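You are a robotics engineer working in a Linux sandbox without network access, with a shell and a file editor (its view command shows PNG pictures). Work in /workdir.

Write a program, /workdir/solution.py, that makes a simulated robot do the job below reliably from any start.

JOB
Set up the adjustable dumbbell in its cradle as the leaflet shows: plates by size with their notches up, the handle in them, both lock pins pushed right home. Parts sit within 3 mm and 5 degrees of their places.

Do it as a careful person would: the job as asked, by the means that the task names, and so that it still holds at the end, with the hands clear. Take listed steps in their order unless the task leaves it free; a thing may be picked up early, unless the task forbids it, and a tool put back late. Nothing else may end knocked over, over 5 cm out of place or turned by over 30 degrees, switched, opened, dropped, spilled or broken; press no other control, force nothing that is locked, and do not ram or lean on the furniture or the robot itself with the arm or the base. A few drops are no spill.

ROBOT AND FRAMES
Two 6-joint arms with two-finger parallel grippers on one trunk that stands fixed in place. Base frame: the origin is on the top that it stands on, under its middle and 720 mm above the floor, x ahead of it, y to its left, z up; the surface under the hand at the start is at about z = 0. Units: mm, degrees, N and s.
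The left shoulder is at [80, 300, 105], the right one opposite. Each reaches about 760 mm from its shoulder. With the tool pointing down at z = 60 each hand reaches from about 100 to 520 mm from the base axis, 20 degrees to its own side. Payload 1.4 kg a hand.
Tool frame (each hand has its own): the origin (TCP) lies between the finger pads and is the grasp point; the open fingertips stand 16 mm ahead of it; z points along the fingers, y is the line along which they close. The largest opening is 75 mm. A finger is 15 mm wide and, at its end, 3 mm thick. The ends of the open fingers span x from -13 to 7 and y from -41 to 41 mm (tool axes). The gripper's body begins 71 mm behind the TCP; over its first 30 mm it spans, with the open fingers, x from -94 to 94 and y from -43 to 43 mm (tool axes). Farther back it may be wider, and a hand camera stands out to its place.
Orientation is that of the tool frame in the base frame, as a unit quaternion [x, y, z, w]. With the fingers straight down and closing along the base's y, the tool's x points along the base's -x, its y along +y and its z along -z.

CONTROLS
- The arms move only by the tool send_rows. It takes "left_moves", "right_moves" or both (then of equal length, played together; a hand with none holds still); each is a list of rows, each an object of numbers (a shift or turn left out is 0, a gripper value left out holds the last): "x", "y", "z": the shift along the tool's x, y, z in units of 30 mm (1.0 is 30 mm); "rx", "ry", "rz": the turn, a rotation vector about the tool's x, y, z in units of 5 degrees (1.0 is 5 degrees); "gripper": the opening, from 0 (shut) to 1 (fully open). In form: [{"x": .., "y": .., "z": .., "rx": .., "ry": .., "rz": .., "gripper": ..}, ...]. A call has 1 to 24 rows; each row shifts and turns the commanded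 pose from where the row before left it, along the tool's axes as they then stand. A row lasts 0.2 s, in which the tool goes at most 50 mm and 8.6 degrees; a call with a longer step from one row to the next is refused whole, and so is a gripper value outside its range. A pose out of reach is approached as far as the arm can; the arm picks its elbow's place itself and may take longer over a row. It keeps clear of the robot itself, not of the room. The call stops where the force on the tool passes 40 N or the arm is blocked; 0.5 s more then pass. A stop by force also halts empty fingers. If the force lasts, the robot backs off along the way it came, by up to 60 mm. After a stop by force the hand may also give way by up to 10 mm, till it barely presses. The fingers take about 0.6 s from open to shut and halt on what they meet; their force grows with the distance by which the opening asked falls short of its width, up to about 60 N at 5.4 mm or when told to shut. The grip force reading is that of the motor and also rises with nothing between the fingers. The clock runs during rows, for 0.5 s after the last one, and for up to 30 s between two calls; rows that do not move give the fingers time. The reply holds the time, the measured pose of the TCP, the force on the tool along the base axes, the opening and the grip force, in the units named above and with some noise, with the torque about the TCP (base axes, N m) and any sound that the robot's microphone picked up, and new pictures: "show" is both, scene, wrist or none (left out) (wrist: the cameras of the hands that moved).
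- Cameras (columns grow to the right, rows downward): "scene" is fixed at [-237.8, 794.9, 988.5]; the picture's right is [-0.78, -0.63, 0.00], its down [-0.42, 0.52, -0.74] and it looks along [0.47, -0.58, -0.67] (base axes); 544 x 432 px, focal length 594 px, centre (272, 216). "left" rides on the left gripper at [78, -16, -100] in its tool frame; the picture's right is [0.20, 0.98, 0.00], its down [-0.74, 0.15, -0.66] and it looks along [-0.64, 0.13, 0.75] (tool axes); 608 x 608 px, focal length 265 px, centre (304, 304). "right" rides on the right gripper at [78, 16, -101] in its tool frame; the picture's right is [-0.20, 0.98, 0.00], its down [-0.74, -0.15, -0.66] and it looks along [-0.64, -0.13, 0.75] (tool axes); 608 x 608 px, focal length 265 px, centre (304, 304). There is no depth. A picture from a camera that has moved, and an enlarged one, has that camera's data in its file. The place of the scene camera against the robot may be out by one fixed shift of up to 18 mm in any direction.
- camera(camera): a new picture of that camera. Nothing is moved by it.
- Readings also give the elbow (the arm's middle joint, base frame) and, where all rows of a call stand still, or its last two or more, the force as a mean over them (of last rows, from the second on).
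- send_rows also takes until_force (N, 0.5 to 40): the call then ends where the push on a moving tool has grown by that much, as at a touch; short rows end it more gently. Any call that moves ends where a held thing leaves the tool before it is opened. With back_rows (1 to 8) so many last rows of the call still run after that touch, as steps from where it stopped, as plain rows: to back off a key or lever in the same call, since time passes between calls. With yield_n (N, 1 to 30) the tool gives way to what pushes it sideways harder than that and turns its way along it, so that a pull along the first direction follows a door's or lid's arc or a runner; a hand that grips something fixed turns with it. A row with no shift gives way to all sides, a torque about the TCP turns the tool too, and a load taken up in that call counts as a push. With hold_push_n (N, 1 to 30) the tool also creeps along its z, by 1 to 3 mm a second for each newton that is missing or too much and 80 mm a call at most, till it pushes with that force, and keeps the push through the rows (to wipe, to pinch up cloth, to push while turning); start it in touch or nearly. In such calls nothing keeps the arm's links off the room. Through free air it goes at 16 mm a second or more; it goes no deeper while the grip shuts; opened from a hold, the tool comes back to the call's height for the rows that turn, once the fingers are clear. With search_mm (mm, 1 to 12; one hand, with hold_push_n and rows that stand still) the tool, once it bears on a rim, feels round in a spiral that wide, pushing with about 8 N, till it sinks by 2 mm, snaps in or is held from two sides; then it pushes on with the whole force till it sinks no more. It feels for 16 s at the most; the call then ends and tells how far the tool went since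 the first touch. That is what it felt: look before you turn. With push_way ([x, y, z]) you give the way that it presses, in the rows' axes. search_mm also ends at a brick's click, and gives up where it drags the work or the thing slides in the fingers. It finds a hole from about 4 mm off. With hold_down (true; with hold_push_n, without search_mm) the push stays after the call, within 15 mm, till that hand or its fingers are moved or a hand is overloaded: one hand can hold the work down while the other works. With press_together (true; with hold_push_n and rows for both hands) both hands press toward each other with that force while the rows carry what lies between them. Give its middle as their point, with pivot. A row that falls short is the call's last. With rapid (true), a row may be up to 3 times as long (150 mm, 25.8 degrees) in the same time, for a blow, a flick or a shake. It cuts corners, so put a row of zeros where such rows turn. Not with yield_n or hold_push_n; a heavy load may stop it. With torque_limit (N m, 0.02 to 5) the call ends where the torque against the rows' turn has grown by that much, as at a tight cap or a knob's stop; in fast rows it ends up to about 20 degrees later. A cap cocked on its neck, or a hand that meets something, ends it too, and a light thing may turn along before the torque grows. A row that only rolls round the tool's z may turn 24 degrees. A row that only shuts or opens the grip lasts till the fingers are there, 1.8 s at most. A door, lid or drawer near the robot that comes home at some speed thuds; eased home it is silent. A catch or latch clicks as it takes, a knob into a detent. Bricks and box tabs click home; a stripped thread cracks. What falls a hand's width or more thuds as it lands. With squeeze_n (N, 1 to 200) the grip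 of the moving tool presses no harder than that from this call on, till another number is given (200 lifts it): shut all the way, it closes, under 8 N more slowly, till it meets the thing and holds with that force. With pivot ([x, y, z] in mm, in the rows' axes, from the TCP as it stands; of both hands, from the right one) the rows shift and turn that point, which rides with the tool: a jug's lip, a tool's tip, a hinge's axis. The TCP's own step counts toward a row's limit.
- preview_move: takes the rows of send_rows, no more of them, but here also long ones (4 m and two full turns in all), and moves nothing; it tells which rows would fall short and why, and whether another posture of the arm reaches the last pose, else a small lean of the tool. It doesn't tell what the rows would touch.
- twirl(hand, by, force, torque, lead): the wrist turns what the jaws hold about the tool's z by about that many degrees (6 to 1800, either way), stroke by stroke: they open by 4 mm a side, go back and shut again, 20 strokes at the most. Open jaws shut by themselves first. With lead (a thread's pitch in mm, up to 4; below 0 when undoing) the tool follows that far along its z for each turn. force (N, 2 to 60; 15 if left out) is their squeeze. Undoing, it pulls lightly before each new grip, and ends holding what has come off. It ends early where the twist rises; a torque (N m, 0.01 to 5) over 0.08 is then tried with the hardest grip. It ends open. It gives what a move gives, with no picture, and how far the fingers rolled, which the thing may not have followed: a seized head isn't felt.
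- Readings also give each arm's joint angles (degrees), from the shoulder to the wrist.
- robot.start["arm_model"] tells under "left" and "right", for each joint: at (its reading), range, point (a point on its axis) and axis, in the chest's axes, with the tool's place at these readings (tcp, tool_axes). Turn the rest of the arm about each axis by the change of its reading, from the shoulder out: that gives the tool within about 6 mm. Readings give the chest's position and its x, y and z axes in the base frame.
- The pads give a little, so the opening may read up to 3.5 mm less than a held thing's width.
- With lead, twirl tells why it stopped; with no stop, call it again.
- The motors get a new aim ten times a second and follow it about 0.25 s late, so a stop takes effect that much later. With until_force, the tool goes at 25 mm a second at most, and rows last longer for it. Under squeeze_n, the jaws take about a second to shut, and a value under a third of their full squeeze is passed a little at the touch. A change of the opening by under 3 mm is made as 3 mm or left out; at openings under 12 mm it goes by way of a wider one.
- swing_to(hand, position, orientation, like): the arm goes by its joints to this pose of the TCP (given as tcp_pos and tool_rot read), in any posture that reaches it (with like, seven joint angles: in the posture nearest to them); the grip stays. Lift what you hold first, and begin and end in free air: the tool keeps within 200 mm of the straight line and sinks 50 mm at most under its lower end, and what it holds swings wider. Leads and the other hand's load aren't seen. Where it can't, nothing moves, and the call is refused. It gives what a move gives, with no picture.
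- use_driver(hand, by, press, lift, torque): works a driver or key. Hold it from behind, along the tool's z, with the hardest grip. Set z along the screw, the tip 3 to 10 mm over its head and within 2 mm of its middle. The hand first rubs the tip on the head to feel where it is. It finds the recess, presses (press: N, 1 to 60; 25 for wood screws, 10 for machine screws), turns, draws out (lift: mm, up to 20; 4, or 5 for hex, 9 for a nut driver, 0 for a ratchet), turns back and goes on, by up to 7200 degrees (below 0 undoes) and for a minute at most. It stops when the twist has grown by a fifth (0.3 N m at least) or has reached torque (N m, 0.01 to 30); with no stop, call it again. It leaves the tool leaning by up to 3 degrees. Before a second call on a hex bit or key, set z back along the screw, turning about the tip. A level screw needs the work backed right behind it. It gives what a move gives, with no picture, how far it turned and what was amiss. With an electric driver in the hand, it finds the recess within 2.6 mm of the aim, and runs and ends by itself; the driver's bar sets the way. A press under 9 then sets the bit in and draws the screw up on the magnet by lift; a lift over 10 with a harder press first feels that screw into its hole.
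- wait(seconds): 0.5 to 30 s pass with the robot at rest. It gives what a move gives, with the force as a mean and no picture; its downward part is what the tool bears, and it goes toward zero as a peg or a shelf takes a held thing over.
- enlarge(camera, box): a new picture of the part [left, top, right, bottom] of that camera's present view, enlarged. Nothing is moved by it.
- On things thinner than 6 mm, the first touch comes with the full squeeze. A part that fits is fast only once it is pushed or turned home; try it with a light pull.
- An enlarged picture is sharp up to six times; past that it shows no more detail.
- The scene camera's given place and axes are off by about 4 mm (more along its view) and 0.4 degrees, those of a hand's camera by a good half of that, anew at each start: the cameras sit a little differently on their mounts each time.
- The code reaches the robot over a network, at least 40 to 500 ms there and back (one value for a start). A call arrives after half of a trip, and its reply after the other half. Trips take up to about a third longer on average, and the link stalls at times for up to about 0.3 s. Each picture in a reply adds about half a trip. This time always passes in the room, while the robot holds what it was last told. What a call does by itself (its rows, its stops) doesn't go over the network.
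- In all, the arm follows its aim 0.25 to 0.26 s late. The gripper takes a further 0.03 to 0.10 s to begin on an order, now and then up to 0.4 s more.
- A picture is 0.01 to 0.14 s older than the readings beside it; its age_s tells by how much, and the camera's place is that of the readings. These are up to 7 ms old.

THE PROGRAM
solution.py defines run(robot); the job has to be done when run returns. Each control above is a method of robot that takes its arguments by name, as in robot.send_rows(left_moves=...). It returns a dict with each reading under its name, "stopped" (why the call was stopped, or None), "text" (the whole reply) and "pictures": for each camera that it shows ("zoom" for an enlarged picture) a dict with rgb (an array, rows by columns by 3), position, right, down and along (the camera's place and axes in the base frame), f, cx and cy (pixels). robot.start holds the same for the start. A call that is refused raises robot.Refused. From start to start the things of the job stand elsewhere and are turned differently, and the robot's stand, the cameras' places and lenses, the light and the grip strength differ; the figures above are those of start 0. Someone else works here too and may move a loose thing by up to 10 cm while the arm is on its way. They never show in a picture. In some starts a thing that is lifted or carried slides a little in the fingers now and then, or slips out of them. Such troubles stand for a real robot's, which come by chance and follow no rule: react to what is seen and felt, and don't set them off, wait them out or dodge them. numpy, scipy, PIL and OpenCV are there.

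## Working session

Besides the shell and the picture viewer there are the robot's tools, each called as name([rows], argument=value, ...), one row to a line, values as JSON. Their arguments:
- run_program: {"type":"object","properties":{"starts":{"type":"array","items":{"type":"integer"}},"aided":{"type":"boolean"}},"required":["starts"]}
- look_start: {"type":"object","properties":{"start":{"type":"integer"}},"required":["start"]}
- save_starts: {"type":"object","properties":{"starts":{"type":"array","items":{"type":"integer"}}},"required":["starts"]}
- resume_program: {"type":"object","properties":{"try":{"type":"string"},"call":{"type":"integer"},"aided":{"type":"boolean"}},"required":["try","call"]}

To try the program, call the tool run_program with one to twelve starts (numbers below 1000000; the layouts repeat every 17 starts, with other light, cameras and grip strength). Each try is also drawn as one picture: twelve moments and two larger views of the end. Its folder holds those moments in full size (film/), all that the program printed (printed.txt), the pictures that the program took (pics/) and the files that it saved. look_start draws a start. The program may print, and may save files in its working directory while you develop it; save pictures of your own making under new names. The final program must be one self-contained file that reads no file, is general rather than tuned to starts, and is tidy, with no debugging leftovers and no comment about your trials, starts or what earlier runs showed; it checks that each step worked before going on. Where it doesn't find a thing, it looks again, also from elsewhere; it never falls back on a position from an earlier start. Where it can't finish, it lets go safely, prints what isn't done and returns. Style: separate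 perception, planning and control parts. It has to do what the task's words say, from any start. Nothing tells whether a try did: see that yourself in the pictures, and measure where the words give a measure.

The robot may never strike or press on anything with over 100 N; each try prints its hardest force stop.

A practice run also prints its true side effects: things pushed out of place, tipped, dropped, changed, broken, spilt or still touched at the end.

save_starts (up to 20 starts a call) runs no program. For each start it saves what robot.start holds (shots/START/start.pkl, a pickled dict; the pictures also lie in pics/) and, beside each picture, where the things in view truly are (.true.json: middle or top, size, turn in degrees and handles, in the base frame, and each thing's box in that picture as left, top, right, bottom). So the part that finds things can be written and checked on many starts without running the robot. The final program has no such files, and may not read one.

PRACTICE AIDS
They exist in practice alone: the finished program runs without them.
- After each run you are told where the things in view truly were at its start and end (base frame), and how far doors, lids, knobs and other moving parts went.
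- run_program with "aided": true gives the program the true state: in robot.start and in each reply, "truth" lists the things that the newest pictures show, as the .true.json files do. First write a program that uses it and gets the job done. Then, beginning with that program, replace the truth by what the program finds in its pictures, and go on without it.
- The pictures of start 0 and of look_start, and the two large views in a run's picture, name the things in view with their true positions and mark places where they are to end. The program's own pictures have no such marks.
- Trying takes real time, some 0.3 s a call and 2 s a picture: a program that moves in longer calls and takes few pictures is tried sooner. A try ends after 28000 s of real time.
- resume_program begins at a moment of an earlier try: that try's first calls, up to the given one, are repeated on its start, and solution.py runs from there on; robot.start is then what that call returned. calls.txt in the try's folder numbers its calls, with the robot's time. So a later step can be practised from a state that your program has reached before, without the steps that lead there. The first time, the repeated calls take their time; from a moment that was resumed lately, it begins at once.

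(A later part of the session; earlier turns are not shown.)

```bash
cd /workdir/dev; cat src/a_base.py src/e_control.py
```

```text
"""Sets up the adjustable dumbbell in its cradle: plates by size, the handle, both lock pins.

The file has four parts: the shapes of the things, perception (fitting those shapes to the
hand cameras' pictures), control (arms with soft, rubbing joints) and planning (the job's steps).
Lengths are in mm, angles in degrees, and a pose is a 4x4 matrix.
"""
from collections import namedtuple
from contextlib import suppress
from functools import cached_property
from itertools import product

import cv2
import numpy as np
from scipy.optimize import lsq_linear
from scipy.spatial import ConvexHull
from scipy.spatial.transform import Rotation

RAD = np.pi / 180


def pose(p=(0, 0, 0), R=None):
    T = np.eye(4)
    T[:3, 3] = p
    if R is not None:
        T[:3, :3] = R
    return T


def turn(x=0.0, y=0.0, z=0.0):
    """The pose that only turns, by a rotation vector."""
    return pose(R=Rotation.from_rotvec([x, y, z], degrees=True).as_matrix())


def shift(x=0.0, y=0.0, z=0.0):
    return pose((x, y, z))


def inv(T):
    return pose(-T[:3, :3].T @ T[:3, 3], T[:3, :3].T)


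def apply(T, points):
    """The points as moved by the pose T, or by each of a stack of poses."""
    moved = np.asarray(points, float) @ T[..., :3, :3].swapaxes(-1, -2)
    return moved + (T[:3, 3] if T.ndim == 2 else T[:, None, :3, 3])


def from_twist(x):
    """The pose for six numbers, a shift and a rotation vector; or a pose for each row of six."""
    x = np.asarray(x, float)
    T = np.zeros(x.shape[:-1] + (4, 4))
    T[..., :3, :3] = Rotation.from_rotvec(x[..., 3:] * RAD).as_matrix()
    T[..., :3, 3], T[..., 3, 3] = x[..., :3], 1
    return T


def to_twist(T):
    return np.r_[T[:3, 3], Rotation.from_matrix(T[:3, :3]).as_rotvec(degrees=True)]


def adjoint(T):
    """Carries a small twist from the frame T to the frame that T is given in."""
    R = T[:3, :3]
    return np.block([[R, np.cross(T[:3, 3], R.T).T * RAD], [np.zeros((3, 3)), R]])


def spread(*sigmas):
    """A twist's covariance from six standard deviations, or from one for shifts and one for turns."""
    return np.diag(np.repeat(sigmas, 6 // len(sigmas)).astype(float) ** 2)


def carried(T, cov):
    return adjoint(T) @ cov @ adjoint(T).T


def heading(T):
    """The turn about the vertical that brings the base's y axis to the y axis of T."""
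    return np.degrees(np.arctan2(-T[0, 1], T[1, 1]))


def levelled(T):
    return shift(*T[:3, 3]) @ turn(z=heading(T))


def at_height(T, z):
    return shift(z=z - T[2, 3]) @ T


def angle_between(a, b):
    return np.linalg.norm(to_twist(inv(a) @ b)[3:])


def box_corners(middle, halves):
    return middle + (np.indices((2, 2, 2)).reshape(3, -1).T * 2 - 1) * halves
# ---------------------------------------------------------------------------------------------
# Control. Poses are given in the cradle's frame; each arm learns from its pictures of the
# cradle where it stands in that frame and by how much its joint readings are off.
# ---------------------------------------------------------------------------------------------

LEFT, RIGHT = 1, -1                                              # also the signs of the cradle's two ends
SIDE_NAMES = {LEFT: 'left', RIGHT: 'right'}
JOINTS = [0, 1, 3, 4, 5, 6]                                      # the readings that belong to a joint
FRICTION = np.array([0.3, 0.65, 0.62, 0.45, 0.52, 0.45])        # a moving joint's lag, degrees
STIFFNESS = np.array([80, 80, 80, 10, 10, 10]) * 1000 * RAD      # N mm for each degree
ELBOW, LEAST_ELBOW = 2, 22.0                                     # a stretched arm is hard to steer
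FULL_OPENING = 75.0
ROWS_PER_CALL = 24
LEAST_CRADLE_POINTS = 200                                        # a mere sliver of the cradle misleads

OFFSETS, MOUNT, STAND, PLAY = slice(0, 6), slice(6, 12), slice(12, 18), slice(18, 24)
CALIBRATION_SIGMA = np.r_[2, 2, 2, 5, 3, 3, 1.5, 1.5, 1.5, 0.2, 0.2, 0.2, 30, 30, 2, 0.2, 0.2, 10, [0.15] * 6]


class Chain:
    """An arm's joints, as the robot describes them."""

    def __init__(self, model, chest):
        self.at = np.array(model['at'])[JOINTS]
        self.limits = np.array(model['range'], float)[JOINTS]
        self.limits[ELBOW, 0] = LEAST_ELBOW
        self.points = apply(chest, np.array(model['point'])[JOINTS])
        axes = np.array(model['axis'])[JOINTS] @ chest[:3, :3].T
        self.axes = axes / np.linalg.norm(axes, axis=1)[:, None]
        self.home = chest @ pose(model['tcp'], Rotation.from_matrix(np.transpose(model['tool_axes'])).as_matrix())

    def forward(self, q):
        """The tool's pose, and its shift and turn for each degree of each joint."""
        turns = Rotation.from_rotvec(self.axes * (q - self.at)[:, None], degrees=True).as_matrix()
        T, points, axes = np.eye(4), [], []
        for point, axis, R in zip(self.points, self.axes, turns):
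            points.append(apply(T, point))
            axes.append(T[:3, :3] @ axis)
            T = T @ pose(point - R @ point, R)
        T = T @ self.home
        return T, np.c_[np.cross(axes, T[:3, 3] - points) * RAD, axes].T

    def inverse(self, goal, q, limits=None):
        """Joint angles for a pose; at a limit the tool's position counts for more than its turn."""
        low, high = (-np.inf, np.inf) if limits is None else limits.T
        weight = np.repeat([1, 0.4], 3)
        for _ in range(40):
            T, rates = self.forward(q)
            miss = weight * np.r_[goal[:3, 3] - T[:3, 3], to_twist(goal @ inv(T))[3:]]
            damping = np.eye(6) * np.sqrt(0.05 * np.linalg.norm(miss[:3]) + 0.005 * np.linalg.norm(miss[3:]))
            step = lsq_linear(np.r_[weight[:, None] * rates, damping], np.r_[miss, np.zeros(6)],
                              (low - q, high - q), 'bvls').x
            q = q + step / max(1, np.abs(step).max() / 20)
            if np.abs(step).max() < 1e-3:
                break
        return q


class Calibration:
    """A Kalman filter over joint offsets, the camera's mount, the arm's stand and the joints' play."""

    def __init__(self, chain, mount):
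        self.chain, self.nominal_mount = chain, mount
        self.restart(np.eye(4))

    def restart(self, cradle):
        """Begins anew from a rough pose of the cradle in the base frame."""
        self.cradle, self.state, self.cov = cradle, np.zeros(24), np.diag(CALIBRATION_SIGMA ** 2)

    @property
    def base(self):
        """The pose of the robot's base."""
        return inv(self.cradle @ from_twist(self.state[STAND]))

    @property
    def mount(self):
        return self.nominal_mount @ from_twist(self.state[MOUNT])

    def tool(self, q, state=None):
        x = self.state if state is None else state
        return inv(self.cradle @ from_twist(x[STAND])) @ self.chain.forward(q + x[OFFSETS] + x[PLAY])[0]

    def joints(self, tool, near):
        error = self.state[OFFSETS] + self.state[PLAY]
        limits = self.chain.limits + [4, -4] + error[:, None]
        return self.chain.inverse(self.cradle @ from_twist(self.state[STAND]) @ tool, near + error, limits) - error

    def camera(self, q, state=None):
        x = self.state if state is None else state
        return self.tool(q, x) @ self.nominal_mount @ from_twist(x[MOUNT])

    def rates(self, q, state):
        """The twist that the cradle seems to make in the picture for each number of the state."""
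        here = self.camera(q, state)
        return np.array([to_twist(here @ inv(self.camera(q, state + d))) for d in np.eye(24) * 0.01]).T / 0.01

    def loosen(self, drift=0.03):
        """Forgets the play, which changes with each move, and lets the offsets drift."""
        self.cov[PLAY, :] = self.cov[:, PLAY] = 0
        self.cov[PLAY, PLAY] = np.diag(CALIBRATION_SIGMA[PLAY] ** 2)
        self.cov[OFFSETS, OFFSETS] += np.eye(6) * drift ** 2

    def doubt(self, q):
        rates = self.rates(q, self.state)
        return rates @ self.cov @ rates.T

    def learn(self, q, fit):
        prior = self.state.copy()
        prior[PLAY] = 0
        x = prior
        for _ in range(3):
            rates = self.rates(q, x)
            gain = self.cov @ rates.T @ np.linalg.inv(rates @ self.cov @ rates.T + fit.cov)
            x = prior + gain @ (to_twist(self.camera(q, x) @ fit.pose) + rates @ (x - prior))
        self.state, self.cov = x, self.cov - gain @ rates @ self.cov

    def learn_pad_plane(self, seen):
        """A plate's middle, seen here from the camera, lies midway between the pads: that shows the mount."""
        def off_plane(x):
            return apply(self.nominal_mount @ from_twist(x[MOUNT]), seen)[1]
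        miss = off_plane(self.state)
        rates = np.array([off_plane(self.state + d) - miss for d in np.eye(24) * 0.01]) / 0.01
        self.cov[MOUNT, MOUNT] += np.diag([0.1, 0.1, 0.1, 0, 0, 0]) ** 2
        gain = self.cov @ rates / (rates @ self.cov @ rates + 0.6 ** 2 + (miss / 2) ** 2)
        self.state, self.cov = self.state - gain * miss, self.cov - np.outer(gain, rates @ self.cov)


def between(a, b, part):
    turned = to_twist(inv(a) @ b)[3:] * part
    return pose(a[:3, 3] + (b[:3, 3] - a[:3, 3]) * part, (a @ turn(*turned))[:3, :3])


def sample_path(stops, pace):
    """One pose for each row along straight lines through the stops, easing in and out."""
    steps = [to_twist(inv(a) @ b) for a, b in zip(stops, stops[1:])]
    marks = np.cumsum([0] + [max(np.linalg.norm(s[:3]), 5 * np.linalg.norm(s[3:]), 1e-3) for s in steps])
    count = int(np.ceil(marks[-1] / pace)) + 3
    speed = np.minimum(1, np.minimum((np.arange(count) + 1) / 2, (count - np.arange(count)) ** 2 / 12))
    places = np.interp(np.cumsum(speed) / speed.sum() * marks[-1], marks, np.arange(len(stops)))
    legs = np.minimum(places.astype(int), len(steps) - 1)
    return [between(stops[k], stops[k + 1], place - k) for k, place in zip(legs, places)]


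class Arm:
    """Moves one hand. Its joints lag by their friction and sag under a load, so it aims past its goal."""

    def __init__(self, robot, sign):
        start, side = robot.start, SIDE_NAMES[sign]
        self.robot, self.sign, self.side = robot, sign, side
        self.chain = Chain(start['arm_model'][side], pose(start['chest position'], np.transpose(start['chest axes'])))
        self.read(start)
        self.wide = View(start['pictures'][side])
        self.calibration = Calibration(self.chain, inv(self.chain.forward(self.q)[0]) @ self.wide.reported)
        self.aim, self.bias = self.q.copy(), np.zeros(6)
        self.bear()

    def read(self, reply):
        get = lambda name: reply[f'{self.side}_{name}']
        tcp = pose(get('tcp_pos'), Rotation.from_quat(get('tool_rot')).as_matrix())
        self.q = self.chain.inverse(tcp, np.array(get('joint angles'))[JOINTS])
        self.width, self.force = get('width'), np.array(get('contact_force'))
        beyond = f'{self.side} hand out of reach' in reply['text']
        self.stopped = reply['stopped'] or ('out of reach' if beyond else None)

    @property
    def tool(self):
        return self.calibration.tool(self.q)

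    def bear(self, point=(0, 0, 0), force=(0, 0, 0)):
        """Notes the force that is to act on the hand from now on, at a point in the tool's frame."""
        self.load = np.array(point, float), self.calibration.cradle[:3, :3] @ force

    def sag(self, q):
        """How far the joints yield to the load."""
        (T, rates), (point, force) = self.chain.forward(q), self.load
        return np.r_[force / RAD, np.cross(T[:3, :3] @ point, force)] @ rates / STIFFNESS

    def send(self, rows, **options):
        self.read(self.robot.send_rows(**{f'{self.side}_moves': rows}, **options))

    def move(self, *stops, pace=25.0, opening=None, free=True, **options):
        """Goes through the stops; returns False if the robot stopped it. A free move touches nothing."""
        begin, q = self.q, self.q
        lean = np.clip((self.aim - self.bias + self.sag(q) - q) / FRICTION, -1, 1)
        aims = []
        for tool in sample_path([self.tool, *stops], pace):
            ahead = self.calibration.joints(tool, q)
            lean = np.clip(lean + (ahead - q) / 0.02, -1, 1)
            q = ahead
            aims.append(np.clip(q + self.bias - self.sag(q) + FRICTION * lean, *(self.chain.limits + [1, -1]).T))
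        if not self.follow(aims, opening, **options):
            return False
        if free:
            slack = self.aim + self.sag(self.q) - self.q
            sliding = (np.abs(self.q - begin) > 0.15) & (np.abs(lean) == 1)
            self.bias += np.where(sliding, 0.6 * (slack - FRICTION * lean - self.bias), 0)
            self.bias = np.clip(self.bias, slack - 1.2 * FRICTION, slack + 1.2 * FRICTION)
        return True

    def follow(self, aims, opening=None, **options):
        rows, T = [], self.chain.forward(self.aim)[0]
        for aim in aims:
            goal = self.chain.forward(aim)[0]
            whole = to_twist(inv(T) @ goal)
            pieces = int(max(np.linalg.norm(whole[:3]) / 48, np.linalg.norm(whole[3:]) / 8.2)) + 1
            for piece in range(pieces, 0, -1):
                ahead = between(T, goal, 1 / piece)
                twist = to_twist(inv(T) @ ahead) / np.repeat([30, 5], 3)
                rows.append(dict(zip(('x', 'y', 'z', 'rx', 'ry', 'rz'), twist.tolist())))
                T = ahead
        if opening is not None:
            rows[0]['gripper'] = opening / FULL_OPENING
        for k in range(0, len(rows), ROWS_PER_CALL):
            self.send(rows[k:k + ROWS_PER_CALL], **options)
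            if self.stopped:
                if 'left the tool' in self.stopped:
                    self.bear()
                self.aim, self.bias = self.q - self.sag(self.q), np.zeros(6)
                return False
        self.aim = aims[-1]
        return True

    def solve(self, tool):
        """Joint angles for a pose, or for the nearest one within the joints' limits."""
        return self.calibration.joints(tool, self.chain.at)

    def reaches(self, tool, lean=0.5):
        """Whether the tool gets there, leaning by no more than this."""
        miss = np.abs(to_twist(inv(tool) @ self.calibration.tool(self.solve(tool))))
        return miss[:3].max() < lean / 3 + 0.3 and miss[3:].max() < lean

    def way(self, start, goal):
        """Stops along a straight line, with the hand turning the way that its joints allow."""
        count = int(angle_between(start, goal) // 40) * 3
        joints = np.linspace(self.solve(start), self.solve(goal), count + 2)[1:-1]
        places = np.linspace(start[:3, 3], goal[:3, 3], count + 2)[1:-1]
        return [start, *[pose(p, self.calibration.tool(q)[:3, :3]) for p, q in zip(places, joints)], goal]

    def relax(self):
        """Takes back the push that the arm has built up against whatever it touches."""
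        rest = self.q + self.bias - self.sag(self.q)
        self.follow([(self.aim + rest) / 2, rest, rest])

    def grip(self, opening, squeeze=200):
        self.send([{'gripper': opening / FULL_OPENING}], squeeze_n=squeeze)

    def look(self, points=None):
        """A new picture, with the hand's own fingers noted in it; enlarged round the points if any are given."""
        if points is None:
            view = self.wide = View(self.robot.camera(camera=self.side)['pictures'][self.side])
        else:
            size = self.wide.size
            px = np.clip(self.wide.pixels(apply(inv(self.calibration.camera(self.q)), points)), 0, size)
            half = int(np.clip(np.ptp(px, axis=0).max() / 2 + 10, 55, size.min() / 2))
            middle = np.clip((px.min(0) + px.max(0)) / 2, half, size - half).astype(int)
            box = np.r_[middle - half, middle + half].tolist()
            view = View(self.robot.enlarge(camera=self.side, box=box)['pictures']['zoom'])
        self.q = self.chain.inverse(view.reported @ inv(self.calibration.nominal_mount), self.q)
        self.calibration.loosen()
        self.place_view(view)
        return view

    def place_view(self, view):
        view.pose, view.doubt = self.calibration.camera(self.q), self.calibration.doubt(self.q)
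        view.add_hand(inv(self.calibration.mount), self.width)

    def orient(self, view, cradle, others=(), least=0.3):
        """Corrects the calibration and the view's pose by the cradle; returns whether it showed."""
        others = seen_from(view, others)
        count = len(visible_edges(view, cradle, inv(view.pose), others, 3.0).points)
        if count < LEAST_CRADLE_POINTS * (0.45 if view.wary else 1):
            return False
        for _ in range(2):
            fit = locate(view, cradle, inv(view.pose), 2 * view.doubt, others, 0.62)
            if fit.support >= least:
                self.calibration.learn(self.q, fit)
                self.place_view(view)
                return True
            self.calibration.loosen(0.4)
            self.place_view(view)
        return False

    @property
    def fingers(self):
        return finger_bodies(self.tool, self.width)
```

```bash
cd /workdir/dev; cat src/f_workplace.py
```

```text
# ---------------------------------------------------------------------------------------------
# Planning: what is known of the things, and the skills that all steps share.
# ---------------------------------------------------------------------------------------------

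TRAVEL_HEIGHT = 142.0            # of the lowest part of a hand and its load, clear of all plates
WORK_AREA = np.mgrid[60:540:4, -520:521:4].reshape(2, -1).T.astype(float)     # in the base frame
# Where a hand looks from, as (fingertips, yaw, pitch) for the left hand; the right one mirrors them.
FIRST_LOOKOUTS = [((345, 110, 150), 0, 15), ((345, 210, 150), 0, 15), ((270, 110, 150), 0, 15),
                  ((420, 150, 150), 0, 22), ((345, 330, 150), 0, 15), ((190, 200, 150), 0, 15)]      # base frame
LOOKOUTS = dict(behind=((90, 275, 165), 0, 22), far_behind=((100, 370, 165), 10, 25), beside=((10, 260, 160), 0, 15),
                before=((-100, 270, 150), 0, 12), middle=((-130, 70, 150), -60, 12), near=((-190, 150, 150), -30, 15),
                over=((60, 70, 175), -20, 25), across=((-70, 300, 155), -70, 15), outside=((-90, 380, 160), 10, 15))
SEARCH_LOOKOUTS = [((-20, 0, 165), 0, 22), ((0, 50, 165), -45, 24), ((0, -50, 165), 45, 24),       # round a place
                   ((55, 0, 175), 0, 22), ((-110, 0, 160), 0, 18), ((0, 150, 165), -20, 22), ((0, -150, 165), 20, 22)]


class Trouble(Exception):
    """A step did not go as meant."""


def hand_pose(tip, yaw=0.0, pitch=0.0, tilt=0.0):
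    """The tool's pose by its fingertips. Pitch points them away from the camera, tilt away from the robot."""
    down = pose(R=np.diag([-1.0, 1.0, -1.0]))
    return shift(*tip) @ turn(y=-tilt) @ turn(z=yaw) @ turn(y=-pitch) @ down @ shift(z=-FINGERTIP)


def lookout_pose(lookout, side):
    (x, y, z), yaw, pitch = lookout
    return hand_pose((x, side * y, z), side * yaw, pitch)


class Thing:
    def __init__(self, kind, place):
        self.kind, self.pose = kind, place
        self.strayed = False         # it has fallen or been moved, and may lie in any way
        self.missed = []             # the grasps that have failed on it


class Grasp:
    """The tool's pose on a thing. The hand stops to look at these heights over a place this far back from it."""

    def __init__(self, place, width, opening, heights=(70, 0), back=30):
        self.pose, self.width, self.opening, self.heights, self.back = place, width, opening, heights, back

    def tool(self, place, height=None):
        """The tool's pose on a thing at this place, or at a height on the way there."""
        return place @ self.pose if height is None else shift(z=height) @ place @ self.pose @ shift(z=-self.back)


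class Hold:
    """A thing in a hand, and its pose in the tool's frame."""

    def __init__(self, arm, thing, grasp):
        self.arm, self.thing, self.grasp = arm, thing, grasp
        self.note(thing.pose)

    @property
    def pose(self):
        return self.arm.tool @ self.inhand

    def note(self, place):
        """Takes over a measured pose; a plate held by its faces always lies flat between the pads."""
        self.inhand = inv(self.arm.tool) @ place
        if self.grasp.width == PLATE_THICKNESS:
            y, z = np.sign(self.inhand[:3, 1]) * [0, 1, 0], self.inhand[:3, 2] * [1, 0, 1]
            z /= np.linalg.norm(z)
            self.inhand = pose(self.inhand[:3, 3] * [1, 0, 1], np.c_[np.cross(y, z), y, z])
        self.thing.pose = self.pose


class Workplace:
    def __init__(self, robot):
        self.arms = {sign: Arm(robot, sign) for sign in SIDE_NAMES}
        self.cradle = CRADLE.shape       # with all that has been put into it
        self.loose, self.lost, self.holders = [], [], []
        self.seats = {}                  # for each step still to do, the kind and the pose of what it puts in
        self.hold = None
        self.busy = set()                # the arms that may be in the other one's way

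    # Moving

    def held_by(self, arm):
        return self.hold if self.hold and self.hold.arm is arm else None

    def go(self, arm, *stops, **options):
        stopped = None if arm.move(*stops, **options) else arm.stopped
        if self.held_by(arm):
            self.hold.thing.pose = self.hold.pose
            self.check_grip()
        if stopped:
            raise Trouble(f'the {arm.side} arm did not get there ({stopped})')

    def carry(self, *places, **options):
        """Takes the held thing through these poses."""
        self.go(self.hold.arm, *[place @ inv(self.hold.inhand) for place in places], **options)

    def aloft(self, arm, tool):
        """This pose of the tool, raised if need be till the hand and its load pass over everything."""
        hold = self.held_by(arm)
        bodies = [(PALM, tool), *finger_bodies(tool, arm.width)]
        bodies += [(hold.thing.kind.shape, tool @ hold.inhand)] if hold else []
        return shift(z=max(0, TRAVEL_HEIGHT - lowest(bodies))) @ tool

    def travel(self, arm, goal, opening=None):
        """Takes a hand up, across and down to the goal."""
        self.busy.add(arm)
        stops = [self.aloft(arm, T) for T in arm.way(self.aloft(arm, arm.tool), self.aloft(arm, goal))]
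        pace = 18 if self.held_by(arm) else 30
        if stops[0][2, 3] > arm.tool[2, 3] + 25:
            self.go(arm, stops.pop(0), pace=pace * 2 / 3)
        self.go(arm, *stops, goal, pace=pace, opening=None if self.held_by(arm) else opening)

    def park(self, arm):
        """Takes a hand up out of the way, to where it overlooks the cradle's other end."""
        post = hand_pose((-20, arm.sign * 170, 230), -60 * arm.sign, 55, 20)
        if np.linalg.norm((arm.tool - post)[:3, 3]) > 30:
            self.travel(arm, post, FULL_OPENING)
            self.observe(arm)
        self.busy.discard(arm)

    def withdraw(self, arm):
        """Takes a hand so far aside that the other one has room for any grasp."""
        self.travel(arm, lookout_pose(LOOKOUTS['outside'], arm.sign))
        self.busy.discard(arm)

    def clear_hands(self):
        for arm in list(self.busy):
            self.park(arm)

    def use(self, side):
        """The arm of this side, with the other one out of its way."""
        if self.arms[-side] in self.busy:
            self.park(self.arms[-side])
        return self.arms[side]

    # Looking

    def bodies(self, but=None):
        return [(thing.kind.shape, thing.pose) for thing in self.loose if thing is not but]

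    def around(self, thing=None):
        """All that may hide the thing."""
        return [(self.cradle, np.eye(4)), *self.bodies(thing), *(self.holders if thing and thing.strayed else [])]

    def observe(self, arm, points=None, wary=False):
        view = arm.look(points)
        view.wary = wary
        arm.orient(view, self.cradle, self.bodies() + self.arms[-arm.sign].fingers)
        return view

    def look_from(self, side, tool):
        self.travel(self.use(side), tool, FULL_OPENING)
        return self.observe(self.arms[side])

    def take_stock(self, side, view, kinds):
        """Notes the things of these kinds that stand laid out in the view and are not known yet."""
        places = apply(self.arms[side].calibration.base, np.c_[WORK_AREA, np.zeros(len(WORK_AREA))])[:, :2]
        places = places[(np.abs(places) > [60, 178]).any(1)]
        for kind in kinds:
            for place in find_all(view, kind, places, self.around()):
                if all(np.linalg.norm(place[:2, 3] - thing.pose[:2, 3]) > 15 for thing in self.loose):
                    self.loose.append(Thing(kind, levelled(kind.plainest(place))))
                    self.holders += [(kind.holder, at_height(levelled(place), 0))] if kind.holder else []

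    def find(self, kind, sides, first):
        """A thing of the kind on one of these sides; looks from the named lookout first, then from all."""
        def known():
            things = [thing for thing in self.loose
                      if thing.kind is kind and any(side * thing.pose[1, 3] > -60 for side in sides)]
            return min(things, key=lambda thing: (not thing.strayed, abs(thing.pose[1, 3])), default=None)
        for side, name in product(sides, sorted(LOOKOUTS, key=lambda name: name != first)):
            if not known():
                view = self.look_from(side, lookout_pose(LOOKOUTS[name], side))
                self.take_stock(side, view, PLATES.values() if kind in PLATES.values() else [kind])
        if not known():
            self.lose(Thing(kind, lookout_pose(LOOKOUTS[first], sides[0])), 'was not found')
        return known()

    def lose(self, thing, why):
        """Notes that a thing has to be searched for, and gives up this go."""
        self.loose = [other for other in self.loose if other is not thing]
        self.lost.append(thing)
        thing.strayed = True
        raise Trouble(f'the {thing.kind.name} {why}')

    def regain(self, thing, place):
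        thing.pose = place
        self.lost.remove(thing)
        self.loose.append(thing)

    def search(self):
        """Looks from ever more places for what has got lost, and for what that may have knocked over."""
        near = self.lost[0].pose[:3, 3]
        side = LEFT if near[1] > 0 else RIGHT
        round_it = shift(np.clip(near[0], -60, 105), side * np.clip(side * near[1], 100, 400))
        goals = [round_it @ lookout_pose(lookout, side) for lookout in SEARCH_LOOKOUTS]
        goals += [lookout_pose(lookout, side) for lookout in LOOKOUTS.values()]
        goals = [goal for goal in goals if side * goal[1, 3] > 45 and self.arms[side].reaches(goal, 3)]
        others = [kind for kind in (HANDLE, PIN) if all(thing.kind is not kind for thing in self.lost)]
        for name in ('before', 'middle'):         # these are not to be mistaken for it, or to be overlooked later
            self.take_stock(side, self.look_from(side, lookout_pose(LOOKOUTS[name], side)), others)
        views = []
        for goal in goals:
            views.append(self.look_from(side, goal))
            if len(views) == 3:
                self.recount(views, near)
            for thing in self.lost[:] if len(views) >= 3 else []:
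                seats = [seat for kind, seat in self.seats.values()
                         if kind is thing.kind and np.linalg.norm((seat - thing.pose)[:2, 3]) < 100]
                place = find_stray(views[-5:], thing.kind, thing.pose[:3, 3], self.around(thing), seats)
                if place is not None:
                    self.regain(thing, place)
            if not self.lost:
                break
        self.lost.clear()

    def recount(self, views, near):
        """Measures the things near a place anew; those that no longer show where they stood count as lost."""
        for thing in [thing for thing in self.loose if np.linalg.norm(thing.pose[:2, 3] - near[:2]) < 200]:
            evidences = [Evidence(view, thing.kind, self.around(thing), True) for view in views]
            place = confirm_stray(evidences, thing.pose, self.around(thing))
            if place is not None and angle_between(place, thing.pose) < 10:
                thing.pose = pose(place[:3, 3], thing.pose[:3, :3])
            elif place is not None or mean_evidence(evidences, thing.pose)[0] < 0:
                with suppress(Trouble):
                    self.lose(thing, 'has been knocked')

    def follow_up(self, arm, thing, slack):
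        """Looks again at a thing that the hand is coming to."""
        place = find_near(self.observe(arm), thing.kind, thing.pose, slack, self.around(thing), thing.strayed)
        if place is None or np.linalg.norm(place[:2, 3] - thing.pose[:2, 3]) > 6 * slack:
            self.lose(thing, 'is not where it was')
        if thing.strayed:
            thing.pose = settled(thing.kind.blocks, place, self.around(thing))
        elif thing.kind in PLATES.values() and abs(heading(inv(thing.pose) @ place)) < 5:
            thing.pose = pose(place[:3, 3], thing.pose[:3, :3])      # edge on, a plate's turn shows poorly
        else:
            thing.pose = levelled(place)

    # Holding

    def pick(self, arm, thing, grasp):
        """Comes to a thing by stages, looking at each, and grips it."""
        self.travel(arm, grasp.tool(thing.pose, grasp.heights[0]), grasp.opening)
        self.follow_up(arm, thing, 5)
        thing.missed.append(grasp)
        for height in grasp.heights[1:]:
            self.go(arm, grasp.tool(thing.pose, height), pace=12)
            self.follow_up(arm, thing, 2)
        if grasp.back:
            self.go(arm, grasp.tool(thing.pose) @ shift(z=-grasp.back / 3), pace=6)
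            self.follow_up(arm, thing, 2)
            self.go(arm, grasp.tool(thing.pose), pace=4, free=False)
            arm.relax()
        else:
            self.go(arm, grasp.tool(thing.pose), pace=10)
        arm.grip(0)
        if abs(arm.width - grasp.width + 1) > 3:
            arm.grip(grasp.opening)
            self.go(arm, arm.tool @ shift(z=-grasp.back), pace=8)
            self.lose(thing, 'was missed by the grip')
        thing.missed.clear()
        self.hold = Hold(arm, thing, grasp)
        arm.bear(self.hold.inhand[:3, 3], (0, 0, -thing.kind.weight))

    def check_grip(self):
        hold = self.hold
        if hold.arm.stopped:
            hold.arm.grip(0)
        if hold.arm.width < hold.grasp.width - 5:
            self.hold = None
            hold.arm.bear()
            self.lose(hold.thing, 'slipped out of the fingers')

    def look_at_held(self, cov):
        """Measures anew how the held thing lies in the fingers."""
        hold = self.hold
        view = self.observe(hold.arm)
        fit = sight(view, hold.thing.kind.shape, hold.pose, cov, self.around(hold.thing), enough=0.42)
        hold.note(fit.pose if fit.support > 0.25 else hold.pose)

    def release(self, opening):
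        """Lets go of the held thing, with no push left on it."""
        arm = self.hold.arm
        arm.bear()
        arm.relax()
        arm.grip(opening)
        self.hold = None

    def set_down(self, rest):
        """Stands or lays the held thing on the bench in this pose."""
        hold = self.hold
        arm, thing = hold.arm, hold.thing
        self.travel(arm, shift(z=45) @ rest @ inv(hold.inhand))
        for height, doubt in ((20, 3), (8, 1)):
            self.look_at_held(spread(doubt, doubt))
            self.carry(shift(z=height) @ rest, pace=8)
        self.carry(shift(z=-4) @ rest, pace=4, free=False)
        self.release(hold.grasp.opening)
        thing.pose, thing.strayed = thing.kind.plainest(shift(*(hold.pose - rest)[:2, 3]) @ rest), True
        self.go(arm, arm.tool @ shift(z=-40), pace=6)

    # Choosing grasps

    def obstacles(self, arm, thing):
        other = self.arms[-arm.sign]
        return [(self.cradle, np.eye(4)), (LEAFLET_ROOM, np.eye(4)), (PALM, other.tool), *other.fingers,
                *self.bodies(thing), *self.holders]

    def room(self, arm, thing, grasp, place):
        """The least gap that the hand leaves on its way to the thing at this place; -inf if it can't get there."""
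        tool = grasp.tool(place)
        way = [tool @ shift(z=-4), tool @ shift(z=-15), grasp.tool(place, 0), grasp.tool(place, 40)]
        too_low = lowest([(PALM, tool)]) < 7 or lowest(finger_bodies(way[0], grasp.opening)) < 0
        if tool[2, 2] > -0.42 or too_low or not (arm.reaches(tool) and arm.reaches(way[-1], 10)):
            return -np.inf
        obstacles = self.obstacles(arm, thing)
        return min(min(gap(finger_bodies(T, grasp.opening), obstacles), gap([(PALM, T)], obstacles) - 5) for T in way)

    def plan_rest(self, arm, thing, grasps, rests):
        """The first of these grasps that can put the thing down, in a pose from the earliest group of rests."""
        obstacles = self.obstacles(arm, thing)
        for group in rests:
            group = [rest for rest in group if gap([(thing.kind.shape, shift(z=WIDE_GAP) @ rest)], obstacles) > 10]
            for grasp, rest in product(grasps, group):
                if self.room(arm, thing, grasp, rest) > 1:
                    return grasp, rest
        raise Trouble(f'there is no way to take the {thing.kind.name} and put it down')

    def plan_regrasp(self, arm, thing, grasps, rests):
        """Plans with the grasps that leave ample room, and with tighter ones only where there are none."""
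        rooms = {grasp: self.room(arm, thing, grasp, thing.pose) for grasp in grasps if grasp not in thing.missed}
        for least in (6, 3, 1):
            with suppress(Trouble):
                return self.plan_rest(arm, thing, [grasp for grasp in rooms if rooms[grasp] > least], rests)
        with suppress(Trouble):       # slim fingers that brush a neighbour only shift it a little
            tight = [grasp for grasp in rooms if -8 < rooms[grasp] <= 1]
            return self.plan_rest(arm, thing, sorted(tight, key=rooms.get, reverse=True), rests)
        self.lose(thing, 'lies where the hand has no room')
```

```bash
cd /workdir/dev; cat src/g_steps.py
```

```text
# ---------------------------------------------------------------------------------------------
# Planning: the job's steps. Each one looks before it acts and checks what it has done; after a
# Trouble it is called again, and goes on from the state that things are in.
# ---------------------------------------------------------------------------------------------

PLATE_TOPS = AXIS_HEIGHT + max(PLATE_RADIUS.values())
ATTEMPTS = 12
FREE_SPOTS = [(-10, 265), (-20, 330), (-130, 160), (-40, 390)]       # by the left end; mirrored for the right


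class Bearings:
    """Finds the cradle and calibrates an arm by several views of it."""

    def __init__(self, work, side):
        self.work, self.side, self.name = work, side, f'find the cradle with the {SIDE_NAMES[side]} hand'

    def carry_out(self):
        work = self.work
        arm = work.use(self.side)
        for lookout in FIRST_LOOKOUTS:
            arm.calibration.restart(np.eye(4))
            work.travel(arm, lookout_pose(lookout, self.side), FULL_OPENING)
            if self.recognise(arm) and self.calibrate(arm):
                return
        arm.calibration.restart(np.eye(4))
        work.busy.discard(arm)
        raise Trouble('the cradle was not found')

    def recognise(self, arm):
        view = arm.look()
        for guess in likely_poses(Evidence(view, CRADLE, []), WORK_AREA[::3], 2):
            arm.calibration.restart(CRADLE.plainest(guess))
            arm.place_view(view)
            if arm.orient(view, CRADLE.shape, least=0.42):
                return True
        return False

    def calibrate(self, arm):
        good = 0
        for lookout in [((-20, 60, 115), -20, 15), ((-20, 110, 145), -80, 20), ((20, 140, 145), 15, 20)]:
            self.work.go(arm, lookout_pose(lookout, self.side))
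            good += arm.orient(arm.look(), CRADLE.shape, least=0.4)
        return good >= 2

    def put_aside(self):
        """Nothing is held yet."""


class Fitting:
    """One part's way to its place. A subclass tells how it is grasped, lifted, put in, looked at and mended."""

    def __init__(self, work, name, kind, sides, place):
        self.work, self.name, self.kind, self.sides, self.place = work, name, kind, sides, place
        self.side, self.thing = sides[0], None
        work.seats[self] = kind, place

    @property
    def arm(self):
        return self.work.arms[self.side]

    @property
    def off(self):
        """How far the thing is from its place, as a twist."""
        return to_twist(inv(self.place) @ self.thing.pose)

    def is_in(self):
        return (np.abs(self.off) < self.MENDABLE).all()

    def carry_out(self):
        work = self.work
        if work.hold and work.hold.grasp is not self.grasp:
            self.put_aside()
        if work.lost:
            work.search()
        if self.thing not in work.loose:
            self.thing = work.find(self.kind, self.sides, self.LOOKOUT)
        if not work.hold and not self.is_in():
            self.fetch()
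        if work.hold:
            self.lift()
            self.put_in()
        self.check()

    def fetch(self):
        """Takes the thing in the usual grasp; one that lies wrong for that is first put right."""
        work, thing = self.work, self.thing
        if thing.strayed:
            work.withdraw(work.arms[-self.side])
        arm = work.use(self.side)
        for _ in range(4):
            if not thing.strayed or thing.pose[2, 2] > 0.975 and work.room(arm, thing, self.grasp, thing.pose) > -2:
                return work.pick(arm, thing, self.grasp)
            grasp, rest = work.plan_regrasp(arm, thing, self.other_grasps, self.rests())
            work.pick(arm, thing, grasp)
            work.set_down(rest)
        raise Trouble(f'the {self.kind.name} still lies wrong')

    def check(self):
        """Mends what is off, then counts the thing as part of the cradle."""
        work, thing = self.work, self.thing
        work.use(self.side)
        for _ in range(4):
            fit = self.inspect()
            thing.pose = fit.pose
            if fit.support < 0.25 or not self.is_in():
                work.lose(thing, 'does not show at its place')
            if (np.abs(self.off) < self.TOLERANCE).all():
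                work.loose.remove(thing)
                del work.seats[self]
                work.cradle = work.cradle.joined(self.kind.shape, self.place)
                return
            self.mend()
        raise Trouble(f'the {self.kind.name} does not sit right')

    def check_roll(self, seen):
        """Which side of a fallen thing is up shows best once it is in the hand; a wrong one has to be put right."""
        if angle_between(seen, self.thing.pose) > 20:
            self.work.hold.note(seen)
            self.put_aside()
            raise Trouble(f'the {self.kind.name} has the wrong side up')

    def put_aside(self):
        """Puts down whatever is still in the hand."""
        hold = self.work.hold
        if hold:
            self.work.withdraw(self.work.arms[-self.side])
            hold.grasp = Grasp(inv(hold.inhand), hold.grasp.width, hold.grasp.opening)
            self.work.set_down(self.work.plan_rest(hold.arm, hold.thing, [hold.grasp], self.rests())[1])

    def on_free_spots(self, height, turns):
        return [shift(x, self.side * y, height) @ T for x, y in FREE_SPOTS for T in turns]


class PlateFitting(Fitting):
    LOOKOUT = 'behind'
    TOLERANCE, MENDABLE = [3, 3, 3, 4, 3.5, 4], [9, 5, 9, 8, 22, 8]

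    def __init__(self, work, colour, end, slot):
        name = f'seat a {colour} plate in slot {slot + 1} of the {SIDE_NAMES[end]} end'
        place = shift(0, end * (FIRST_DIVIDER + SLOT_PITCH * (slot + 0.5)), AXIS_HEIGHT)
        super().__init__(work, name, PLATES[colour], [end], place)
        self.radius = radius = PLATE_RADIUS[colour]
        self.grasp = Grasp(hand_pose((-19, 0, radius - 12), 0, 20), PLATE_THICKNESS, 27, (137 - 2 * radius, 20), 0)
        # The fingers must stay above the outer neighbour, so the plate drops the last bit by itself.
        self.drop = 2 if slot == 5 else 8 if slot == SLOTS[colour][0] else 14

    @cached_property
    def other_grasps(self):
        """By the faces, anywhere round the rim; or across the ring, from the notch to one of the flats."""
        radius, grasps = self.radius, []
        for opening, pitch, yaw, angle in product((27, 19), (10, -5, 25, -20, 40), (0, 180), range(45, 360, 45)):
            place = turn(y=angle) @ hand_pose((0, 0, radius - 16), yaw, pitch)
            grasps.append(Grasp(place, PLATE_THICKNESS, opening))
        leans = (35, 20, 10, 0, 45, 55, 72, 88, -10, -20, -35)
        for flat, lean, way, face in product((90, -90, 180, 135, -135), leans, (1, -1), EITHER_WAY):
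            inner, along = (NOTCH_HALF, -0.2 * radius * np.sign(flat)) if abs(flat) == 90 else (8.5, 0)
            tip = along, (radius + inner) / 2, 7 * abs(np.sin(lean * RAD)) - 4.5
            place = face @ turn(y=flat) @ turn(x=90) @ hand_pose(tip, 90 - 90 * way, lean) @ shift(x=1.5 * (lean < 20))
            grasps.append(Grasp(place, radius - inner, radius - inner + (14 if lean < 60 else 9)))
        plate = [(self.kind.shape, np.eye(4))]
        return [grasp for grasp in grasps if gap(finger_bodies(grasp.pose, grasp.opening), plate) > 2]

    def rests(self):
        """Best notch up; else ever nearer to that, or flat with the notch towards the robot."""
        yaws = [turn(z=yaw) @ way for yaw in (0, 25, -25) for way in EITHER_WAY]
        upright = [self.on_free_spots(self.radius, [yaw @ turn(y=roll * sign) for yaw in yaws for sign in (1, -1)])
                   for roll in (0, 45, 90, 135, 180)]
        flat = [turn(z=yaw) @ turn(x=90) @ way for yaw in (-90, -135, -45, 180, 0) for way in EITHER_WAY]
        return [*upright[:3], self.on_free_spots(PLATE_THICKNESS / 2, flat), *upright[3:]]

    def face_view(self):
        """The plate over its end of the cradle, as the other hand sees it."""
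        other = self.work.arms[-self.side]
        self.work.park(other)
        return self.work.observe(other, box_corners((0, self.thing.pose[1, 3], 90), (110, 40, 100)))

    def sight_face(self):
        cov, others = spread(6, 0.7, 6, 0.3, 10, 0.3), self.work.around(self.thing) + self.arm.fingers
        return sight(self.face_view(), self.kind.shape, self.thing.pose, cov, others)

    def measure(self, both_hands):
        """Measures anew how the held plate lies: its face by the other hand, its edge by the holding one."""
        work, hold = self.work, self.work.hold
        face = self.sight_face() if both_hands else None
        view = work.observe(self.arm, np.r_[box_corners((0, hold.pose[1, 3], DIVIDER_TOP), (58, 30, 0)),
                                            box_corners(hold.pose[:3, 3], (40, 8, 40))])
        slack = 0.7
        if face:
            hold.note(face.pose if face.support > 0.3 else hold.pose)
            slack = 0.7 if face.support > 0.3 else 3
        cov = spread(slack, 1.5, slack, 0.2, slack, 0.2)
        fit = sight(view, self.kind.shape, hold.pose, cov, work.around(self.thing), 0.4)
        if fit.support > 0.22:
            self.arm.calibration.learn_pad_plane(apply(inv(view.pose), fit.pose[:3, 3]))
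        hold.note(fit.pose if fit.support > 0.22 else hold.pose)

    def bring(self, height, aside, both_hands=False, **options):
        """Aims the plate at a pose over its place; returns by how much it misses that."""
        self.work.carry(shift(0, aside, height) @ self.place, **options)
        self.measure(both_hands)
        return self.off - [0, aside, height, 0, 0, 0]

    @property
    def carrying_height(self):
        return PLATE_TOPS + 10 + 1.05 * self.radius

    def lift(self):
        here = self.thing.pose
        self.work.carry(shift(z=25) @ here, at_height(levelled(here), self.carrying_height), pace=20)

    def put_in(self):
        work, place, arm = self.work, self.place, self.arm
        hover = DIVIDER_TOP + self.radius - AXIS_HEIGHT + 8
        work.carry(at_height(shift(y=-4 * self.side) @ place, self.carrying_height) @ turn(y=-12))
        work.carry(shift(0, -4 * self.side, hover + 14) @ place, pace=15)
        self.measure(both_hands=True)
        if self.thing.strayed:
            rolls, others = self.thing.pose @ EIGHT_ROLLS, work.around(self.thing) + arm.fingers
            self.check_roll(best_shown([self.face_view()], self.kind.shape, rolls, others))
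        for aside in (0, 0, 2, -2, 4, -4):
            for k in range(4):
                off = self.bring(hover - 2 * k, aside, pace=6)
                if abs(off[0]) < 2.5 and abs(off[1]) < 0.7:
                    break
            if self.bring(self.drop, aside, both_hands=True, pace=5, free=False)[2] < 4.5:
                break
            work.carry(shift(0, aside, hover + 8) @ place, pace=8)
        else:
            raise Trouble(f'the {self.kind.name} does not go into its slot')
        work.release(16)
        self.thing.pose, self.thing.strayed = place, False
        work.go(arm, at_height(arm.tool, 150), pace=15)

    def inspect(self):
        return self.sight_face()

    def mend(self):
        """Rolls a plate that hangs askew in its seat back, with the shut fingertips in its notch."""
        work, arm = self.work, self.arm
        x, _, z = apply(self.thing.pose, [0, 0, self.radius - 9])

        def tip(x, height):
            return hand_pose((x, self.place[1, 3], z + height), 0, 15)
        work.travel(arm, tip(x, 30), 0)
        for height in (14, 0):
            work.observe(arm)
            work.go(arm, tip(x, height), pace=5, free=height > 0)
        work.go(arm, tip(-3.5 * np.sign(x), 0), pace=3, free=False)
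        work.go(arm, tip(0, 0), tip(0, 40), pace=6)


class HandleFitting(Fitting):
    LOOKOUT = 'middle'
    TOLERANCE, MENDABLE = [3, 3, 3.5, 3, 4, 3], [5, 5, 5, 4, 6, 4]
    CARRYING_HEIGHT = PLATE_TOPS + COLLAR_RADIUS + 15

    def __init__(self, work):
        super().__init__(work, 'lay the handle in the plates', HANDLE, [RIGHT, LEFT], shift(z=AXIS_HEIGHT))
        self.other_grasps = [Grasp(hand_pose((0, 0, 0), yaw, 8, tilt) @ shift(z=FINGERTIP - 3), 28, 50)
                             for tilt in range(0, 360, 15) for yaw in (90, -90)]
        self.grasp, self.seen = None, None

    def rests(self):
        """Before the cradle; best with its holes down, else ever nearer to that."""
        return [[shift(x, 0, COLLAR_RADIUS) @ way @ turn(y=sign * roll)
                 for x in (-140, -170) for way in EITHER_WAY for sign in (1, -1)] for roll in range(0, 181, 45)]

    def fetch(self):
        self.side = LEFT if (inv(self.work.arms[RIGHT].calibration.base) @ self.thing.pose)[1, 3] > 70 else RIGHT
        self.grasp = Grasp(hand_pose((0, 0, 0), -90 * self.side, 8, 16) @ shift(z=FINGERTIP - 3), 28, 60, (100, 50), 0)
        super().fetch()

    def lift(self):
        self.work.carry(at_height(levelled(self.thing.pose), self.CARRYING_HEIGHT), pace=12)

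    def measure(self):
        """Along its axis the holding hand sees the handle better, across it the other hand does."""
        work, thing = self.work, self.thing
        work.look_at_held(spread(1, 1, 1, 3, 1, 1))
        view = work.observe(work.arms[-self.side])
        cov = spread(2, 2, 1.5, 0.7, 1, 0.7)
        fit = sight(view, HANDLE.shape, thing.pose, cov, work.around(thing) + self.arm.fingers, 0.45)
        self.seen = to_twist(inv(self.place) @ fit.pose) if fit.support > 0.28 else self.off
        self.seen[1] += 0.7 * (self.off[1] - self.seen[1])
        return view

    def bring(self, height, aside=0.0, **options):
        """Moves the handle by as much as it was last seen to be off; returns whether it got down that far."""
        correction = shift(0, aside, height) @ self.place @ inv(self.place @ from_twist(self.seen))
        self.work.go(self.arm, correction @ self.arm.tool, **options)
        self.measure()
        return self.seen[2] < height + 4.5

    def steer(self, height, across, along, aside=0.0):
        for k in (3, 2, 1, 0):
            if not self.bring(height + k, aside, pace=6) and self.seen[2] > height + 10:
                return False
            if abs(self.seen[0]) + abs(self.seen[5]) * RAD * 160 < across and abs(self.seen[1] - aside) < along:
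                break
        return True

    def put_in(self):
        work, arm = self.work, self.arm
        work.look_at_held(spread(2, 2, 2, 3, 3, 2))
        work.travel(work.arms[-self.side], hand_pose((0, -self.side * 235, 215), 90 * self.side, 35, 18), FULL_OPENING)
        work.carry(at_height(self.place, self.CARRYING_HEIGHT), pace=15)
        self.check_roll(roll_by_hole(self.measure(), self.place @ from_twist(self.seen)))
        if not (self.steer(98, 4, 1.2) and self.steer(78, 4, 2) and self.steer(64, 1.8, 2)):
            raise Trouble('the handle does not pass the plates')
        for aside in (0, 0, 0, 1, -1, 2, -2):
            if not self.steer(28, 3, 0.7, aside):
                raise Trouble('the handle does not go into the notches')
            if self.bring(10, aside, pace=5, free=False):
                break
        else:
            raise Trouble('the handle does not go down between the dividers')
        self.bring(-4, pace=5, free=False)
        if self.seen[2] > 4:
            raise Trouble('the handle does not go down into its seats')
        work.release(45)
        self.thing.pose, self.thing.strayed = self.place, False
        work.go(arm, shift(z=100) @ arm.tool, pace=15)

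    def inspect(self):
        view = self.work.observe(self.arm)
        return sight(view, HANDLE.shape, self.place, spread(2, 1, 3, 1, 3, 1), self.work.around(self.thing))

    def mend(self):
        self.fetch()
        self.lift()
        self.put_in()


class PinFitting(Fitting):
    LOOKOUT = 'before'
    TOLERANCE, MENDABLE = [3, 2.2, 3, 5, 180, 5], [6, PIN_LENGTH + 20, 6, 8, 180, 8]
    GRIP_POINT, PUSH = 15.5, 14.0

    def __init__(self, work, end):
        face = FIRST_DIVIDER + SLOT_PITCH * 5.5 + PLATE_THICKNESS / 2
        super().__init__(work, f'push the {SIDE_NAMES[end]} lock pin home', PIN, [end],
                         turn(z=90 - 90 * end) @ shift(0, face, AXIS_HEIGHT - HOLE_DROP))
        self.bare_spot = self.place @ shift(-70 * end, PIN_LENGTH + 76, 8)
        tool = hand_pose((0, self.GRIP_POINT, 0), 90, -34) @ shift(z=5)
        self.grasp = Grasp(tool, 2 * KNOB_RADIUS, 50, (90, 45, 15), 0)
        by_knob = [Grasp(hand_pose((0, 11, -6), yaw, pitch), 2 * KNOB_RADIUS, 45)
                   for pitch in (10, -15, 30) for yaw in (90, -90)]
        by_shaft = [Grasp(turn(y=roll) @ hand_pose((0, -60, -5), 90 * way, 30 * way), 8, 35)     # for one on its end
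                    for roll in range(0, 360, 30) for way in (1, -1)]
        self.other_grasps = by_knob + by_shaft

    def rests(self):
        yaws = [turn(z=90 - 90 * self.side + yaw) for yaw in (0, 25, -25, 90, -90, 135, -135)]
        spots = [shift(x, self.side * y, KNOB_RADIUS) for x, y in ((-10, 330), (-180, 300))]
        return [[spot @ yaw @ turn(y=roll) for spot in spots for yaw in group for roll in rolls]
                for rolls in ([0], range(30, 360, 30)) for group in (yaws[:3], yaws[3:])]

    def carry_out(self):
        """A pin that got lost in its hole is looked for there first."""
        if self.thing in self.work.lost and self.is_in():
            self.face_hole()
            fit = self.inspect()
            if fit.support > 0.35:
                self.work.regain(self.thing, fit.pose)
        super().carry_out()

    def face_hole(self):
        self.work.travel(self.work.use(self.side), self.place @ shift(0, PIN_LENGTH + 25, 12) @ self.grasp.pose, 50)

    def draw_out(self):
        if self.work.hold and self.is_in():
            self.work.carry(self.place @ shift(y=PIN_LENGTH + 25), pace=6, free=False)

    def put_aside(self):
        self.draw_out()
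        super().put_aside()

    def lift(self):
        self.draw_out()
        self.work.carry(at_height(levelled(self.thing.pose), max(60, self.thing.pose[2, 3] + 15)), pace=10)

    @property
    def tip(self):
        """Where the pin's tip is from the mouth of its hole."""
        return apply(inv(self.place) @ self.thing.pose, [0, -PIN_LENGTH, 0])

    def observe(self):
        """The cradle's ends may lie in shadow, so the picture is read warily."""
        return self.work.observe(self.arm, wary=True)

    def measure(self):
        """Takes the pin over the bare bench, where its outline shows well, and measures how it is held."""
        hold = self.work.hold
        self.work.carry(self.bare_spot, pace=15)
        fit = sight_held_pin(self.arm.look(), hold.pose, self.GRIP_POINT)
        hold.note(fit.pose if fit.support > 0.25 else hold.pose)
        if abs((self.grasp.pose @ hold.inhand)[2, 1]) > np.sin(8 * RAD):
            self.put_aside()
            raise Trouble('the pin has turned in the fingers')

    def sight_hole(self, view, hole):
        """Where the hole shows in the plate's face, from where it should be; the given place if it doesn't show."""
        plate = (PLATES['red'].blocks, self.place @ shift(0, -PLATE_THICKNESS / 2, HOLE_DROP))
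        fit = sight(view, HOLE, self.place, spread(2, 0.05, 2, 0.05, 0.05, 0.05), [plate, (PIN.shape, self.thing.pose)])
        return (inv(self.place) @ fit.pose)[:3, 3] if fit.support > 0.45 and fit.count > 30 else hole

    def lead_tip(self, *tips, **options):
        """Takes the tip through these points, given from the mouth of the hole."""
        self.work.carry(*[self.place @ shift(x, y + PIN_LENGTH, z) for x, y, z in tips], **options)

    def bring(self, *tips, **options):
        self.lead_tip(*tips, **options)
        return self.observe()

    def enter(self):
        """Puts the tip into the hole and returns the hole's place.

        One camera can't tell well how far off the tip is, so it comes along the line of sight, where that
        doesn't matter. Each try has the same run-up, so that the joints' friction and play work alike in all.
        """
        hole, allowance = np.zeros(3), np.array([0, 0, 1.1])       # coming from above, the tip tends to end low
        for _ in range(4):
            self.measure()
            self.bring((0, 15, 22), pace=12)
            view = self.bring((0, 12, 0), pace=6)
            hole = self.sight_hole(view, hole)
            line = (inv(self.place) @ view.pose)[:3, 3] - self.tip
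            line /= line[1]
            for _ in range(6):
                self.lead_tip(hole + 20 * line, pace=8, free=False)
                hole = self.sight_hole(self.bring(hole + 6 * line, pace=4), hole)
                if np.linalg.norm(self.tip - hole - self.tip[1] * line) < 1.3:
                    break
            self.bring(hole + allowance, hole + allowance - [0, 10, 0], pace=3, free=False)
            if self.tip[1] < -6:
                return hole
            allowance -= np.clip(0.4 * (self.tip - hole), -1.2, 1.2) * [1, 0, 1]
            self.bring(hole + [0, 20, 0], pace=8)
        raise Trouble('the pin does not find its hole')

    def put_in(self):
        work, arm = self.work, self.arm
        work.cradle = work.cradle.joined(HOLE, self.place)
        if self.thing.strayed:
            work.travel(arm, shift(z=20) @ self.bare_spot @ inv(work.hold.inhand))
        hole = self.enter()
        for depth in (40, 70, PIN_LENGTH - 2):
            self.bring(hole - [0, depth, 0], pace=5, free=False)
            if self.tip[1] > 22 - depth:
                raise Trouble('the pin sticks in its hole')
        work.release(50)
        self.thing.strayed = False
        self.back_off()
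        self.mend()

    def back_off(self):
        tool = self.arm.tool
        self.work.go(self.arm, shift(y=self.side * 20) @ tool, shift(0, self.side * 45, 12) @ tool, pace=6)

    def inspect(self):
        if self.arm.tool[2, 3] > 100:
            self.face_hole()
        view, others, cov = self.observe(), self.work.around(self.thing), spread(0.7, 4, 0.7, 0.5, 0.1, 0.5)
        fit = sight(view, PIN.shape, self.place, cov, others)
        if fit.support < 0.3:
            fits = [sight(view, PIN.shape, self.place @ shift(y=out), cov, others, 0) for out in range(6, 96, 6)]
            fit = max(fit, *fits, key=lambda fit: fit.support)
        too_deep = max(0, -(inv(self.place) @ fit.pose)[1, 3])       # the knob can't pass the plate
        return fit._replace(pose=fit.pose @ shift(y=too_deep))

    def mend(self):
        """Pushes the pin right home, with the shut fingertips on its knob."""
        work, arm = self.work, self.arm

        def tip(gap):
            return self.place @ hand_pose((0, KNOB_LENGTH + 6 + gap, -4), 90, -34)
        arm.grip(0)
        work.go(arm, tip(self.off[1] + 12), pace=8)
        self.observe()
        work.go(arm, tip(0), pace=4, free=False)
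        arm.bear((0, 0, FINGERTIP), (0, self.side * self.PUSH, 0))
        try:
            work.go(arm, tip(0), pace=4, free=False)
        finally:
            arm.bear()
        self.thing.pose = self.place
        self.back_off()


def job_steps(work):
    """The leaflet's steps, in their order."""
    bearings = [Bearings(work, side) for side in SIDE_NAMES]
    plates = [PlateFitting(work, colour, end, slot)
              for colour in PLATES for end in SIDE_NAMES for slot in SLOTS[colour]]
    return [*bearings, *plates, HandleFitting(work), *[PinFitting(work, end) for end in SIDE_NAMES]]


def attempt(robot, action):
    for _ in range(ATTEMPTS):
        try:
            action()
            return True
        except (Trouble, robot.Refused) as trouble:
            print(f'Trouble: {trouble}.')
    return False


def run(robot):
    work = Workplace(robot)
    steps = job_steps(work)
    while steps and attempt(robot, steps[0].carry_out):
        steps.pop(0)
    if steps:
        attempt(robot, steps[0].put_aside)
    attempt(robot, work.clear_hands)
    print('Not done: ' + '; '.join(step.name for step in steps) + '.' if steps else 'The dumbbell is set up.')
```

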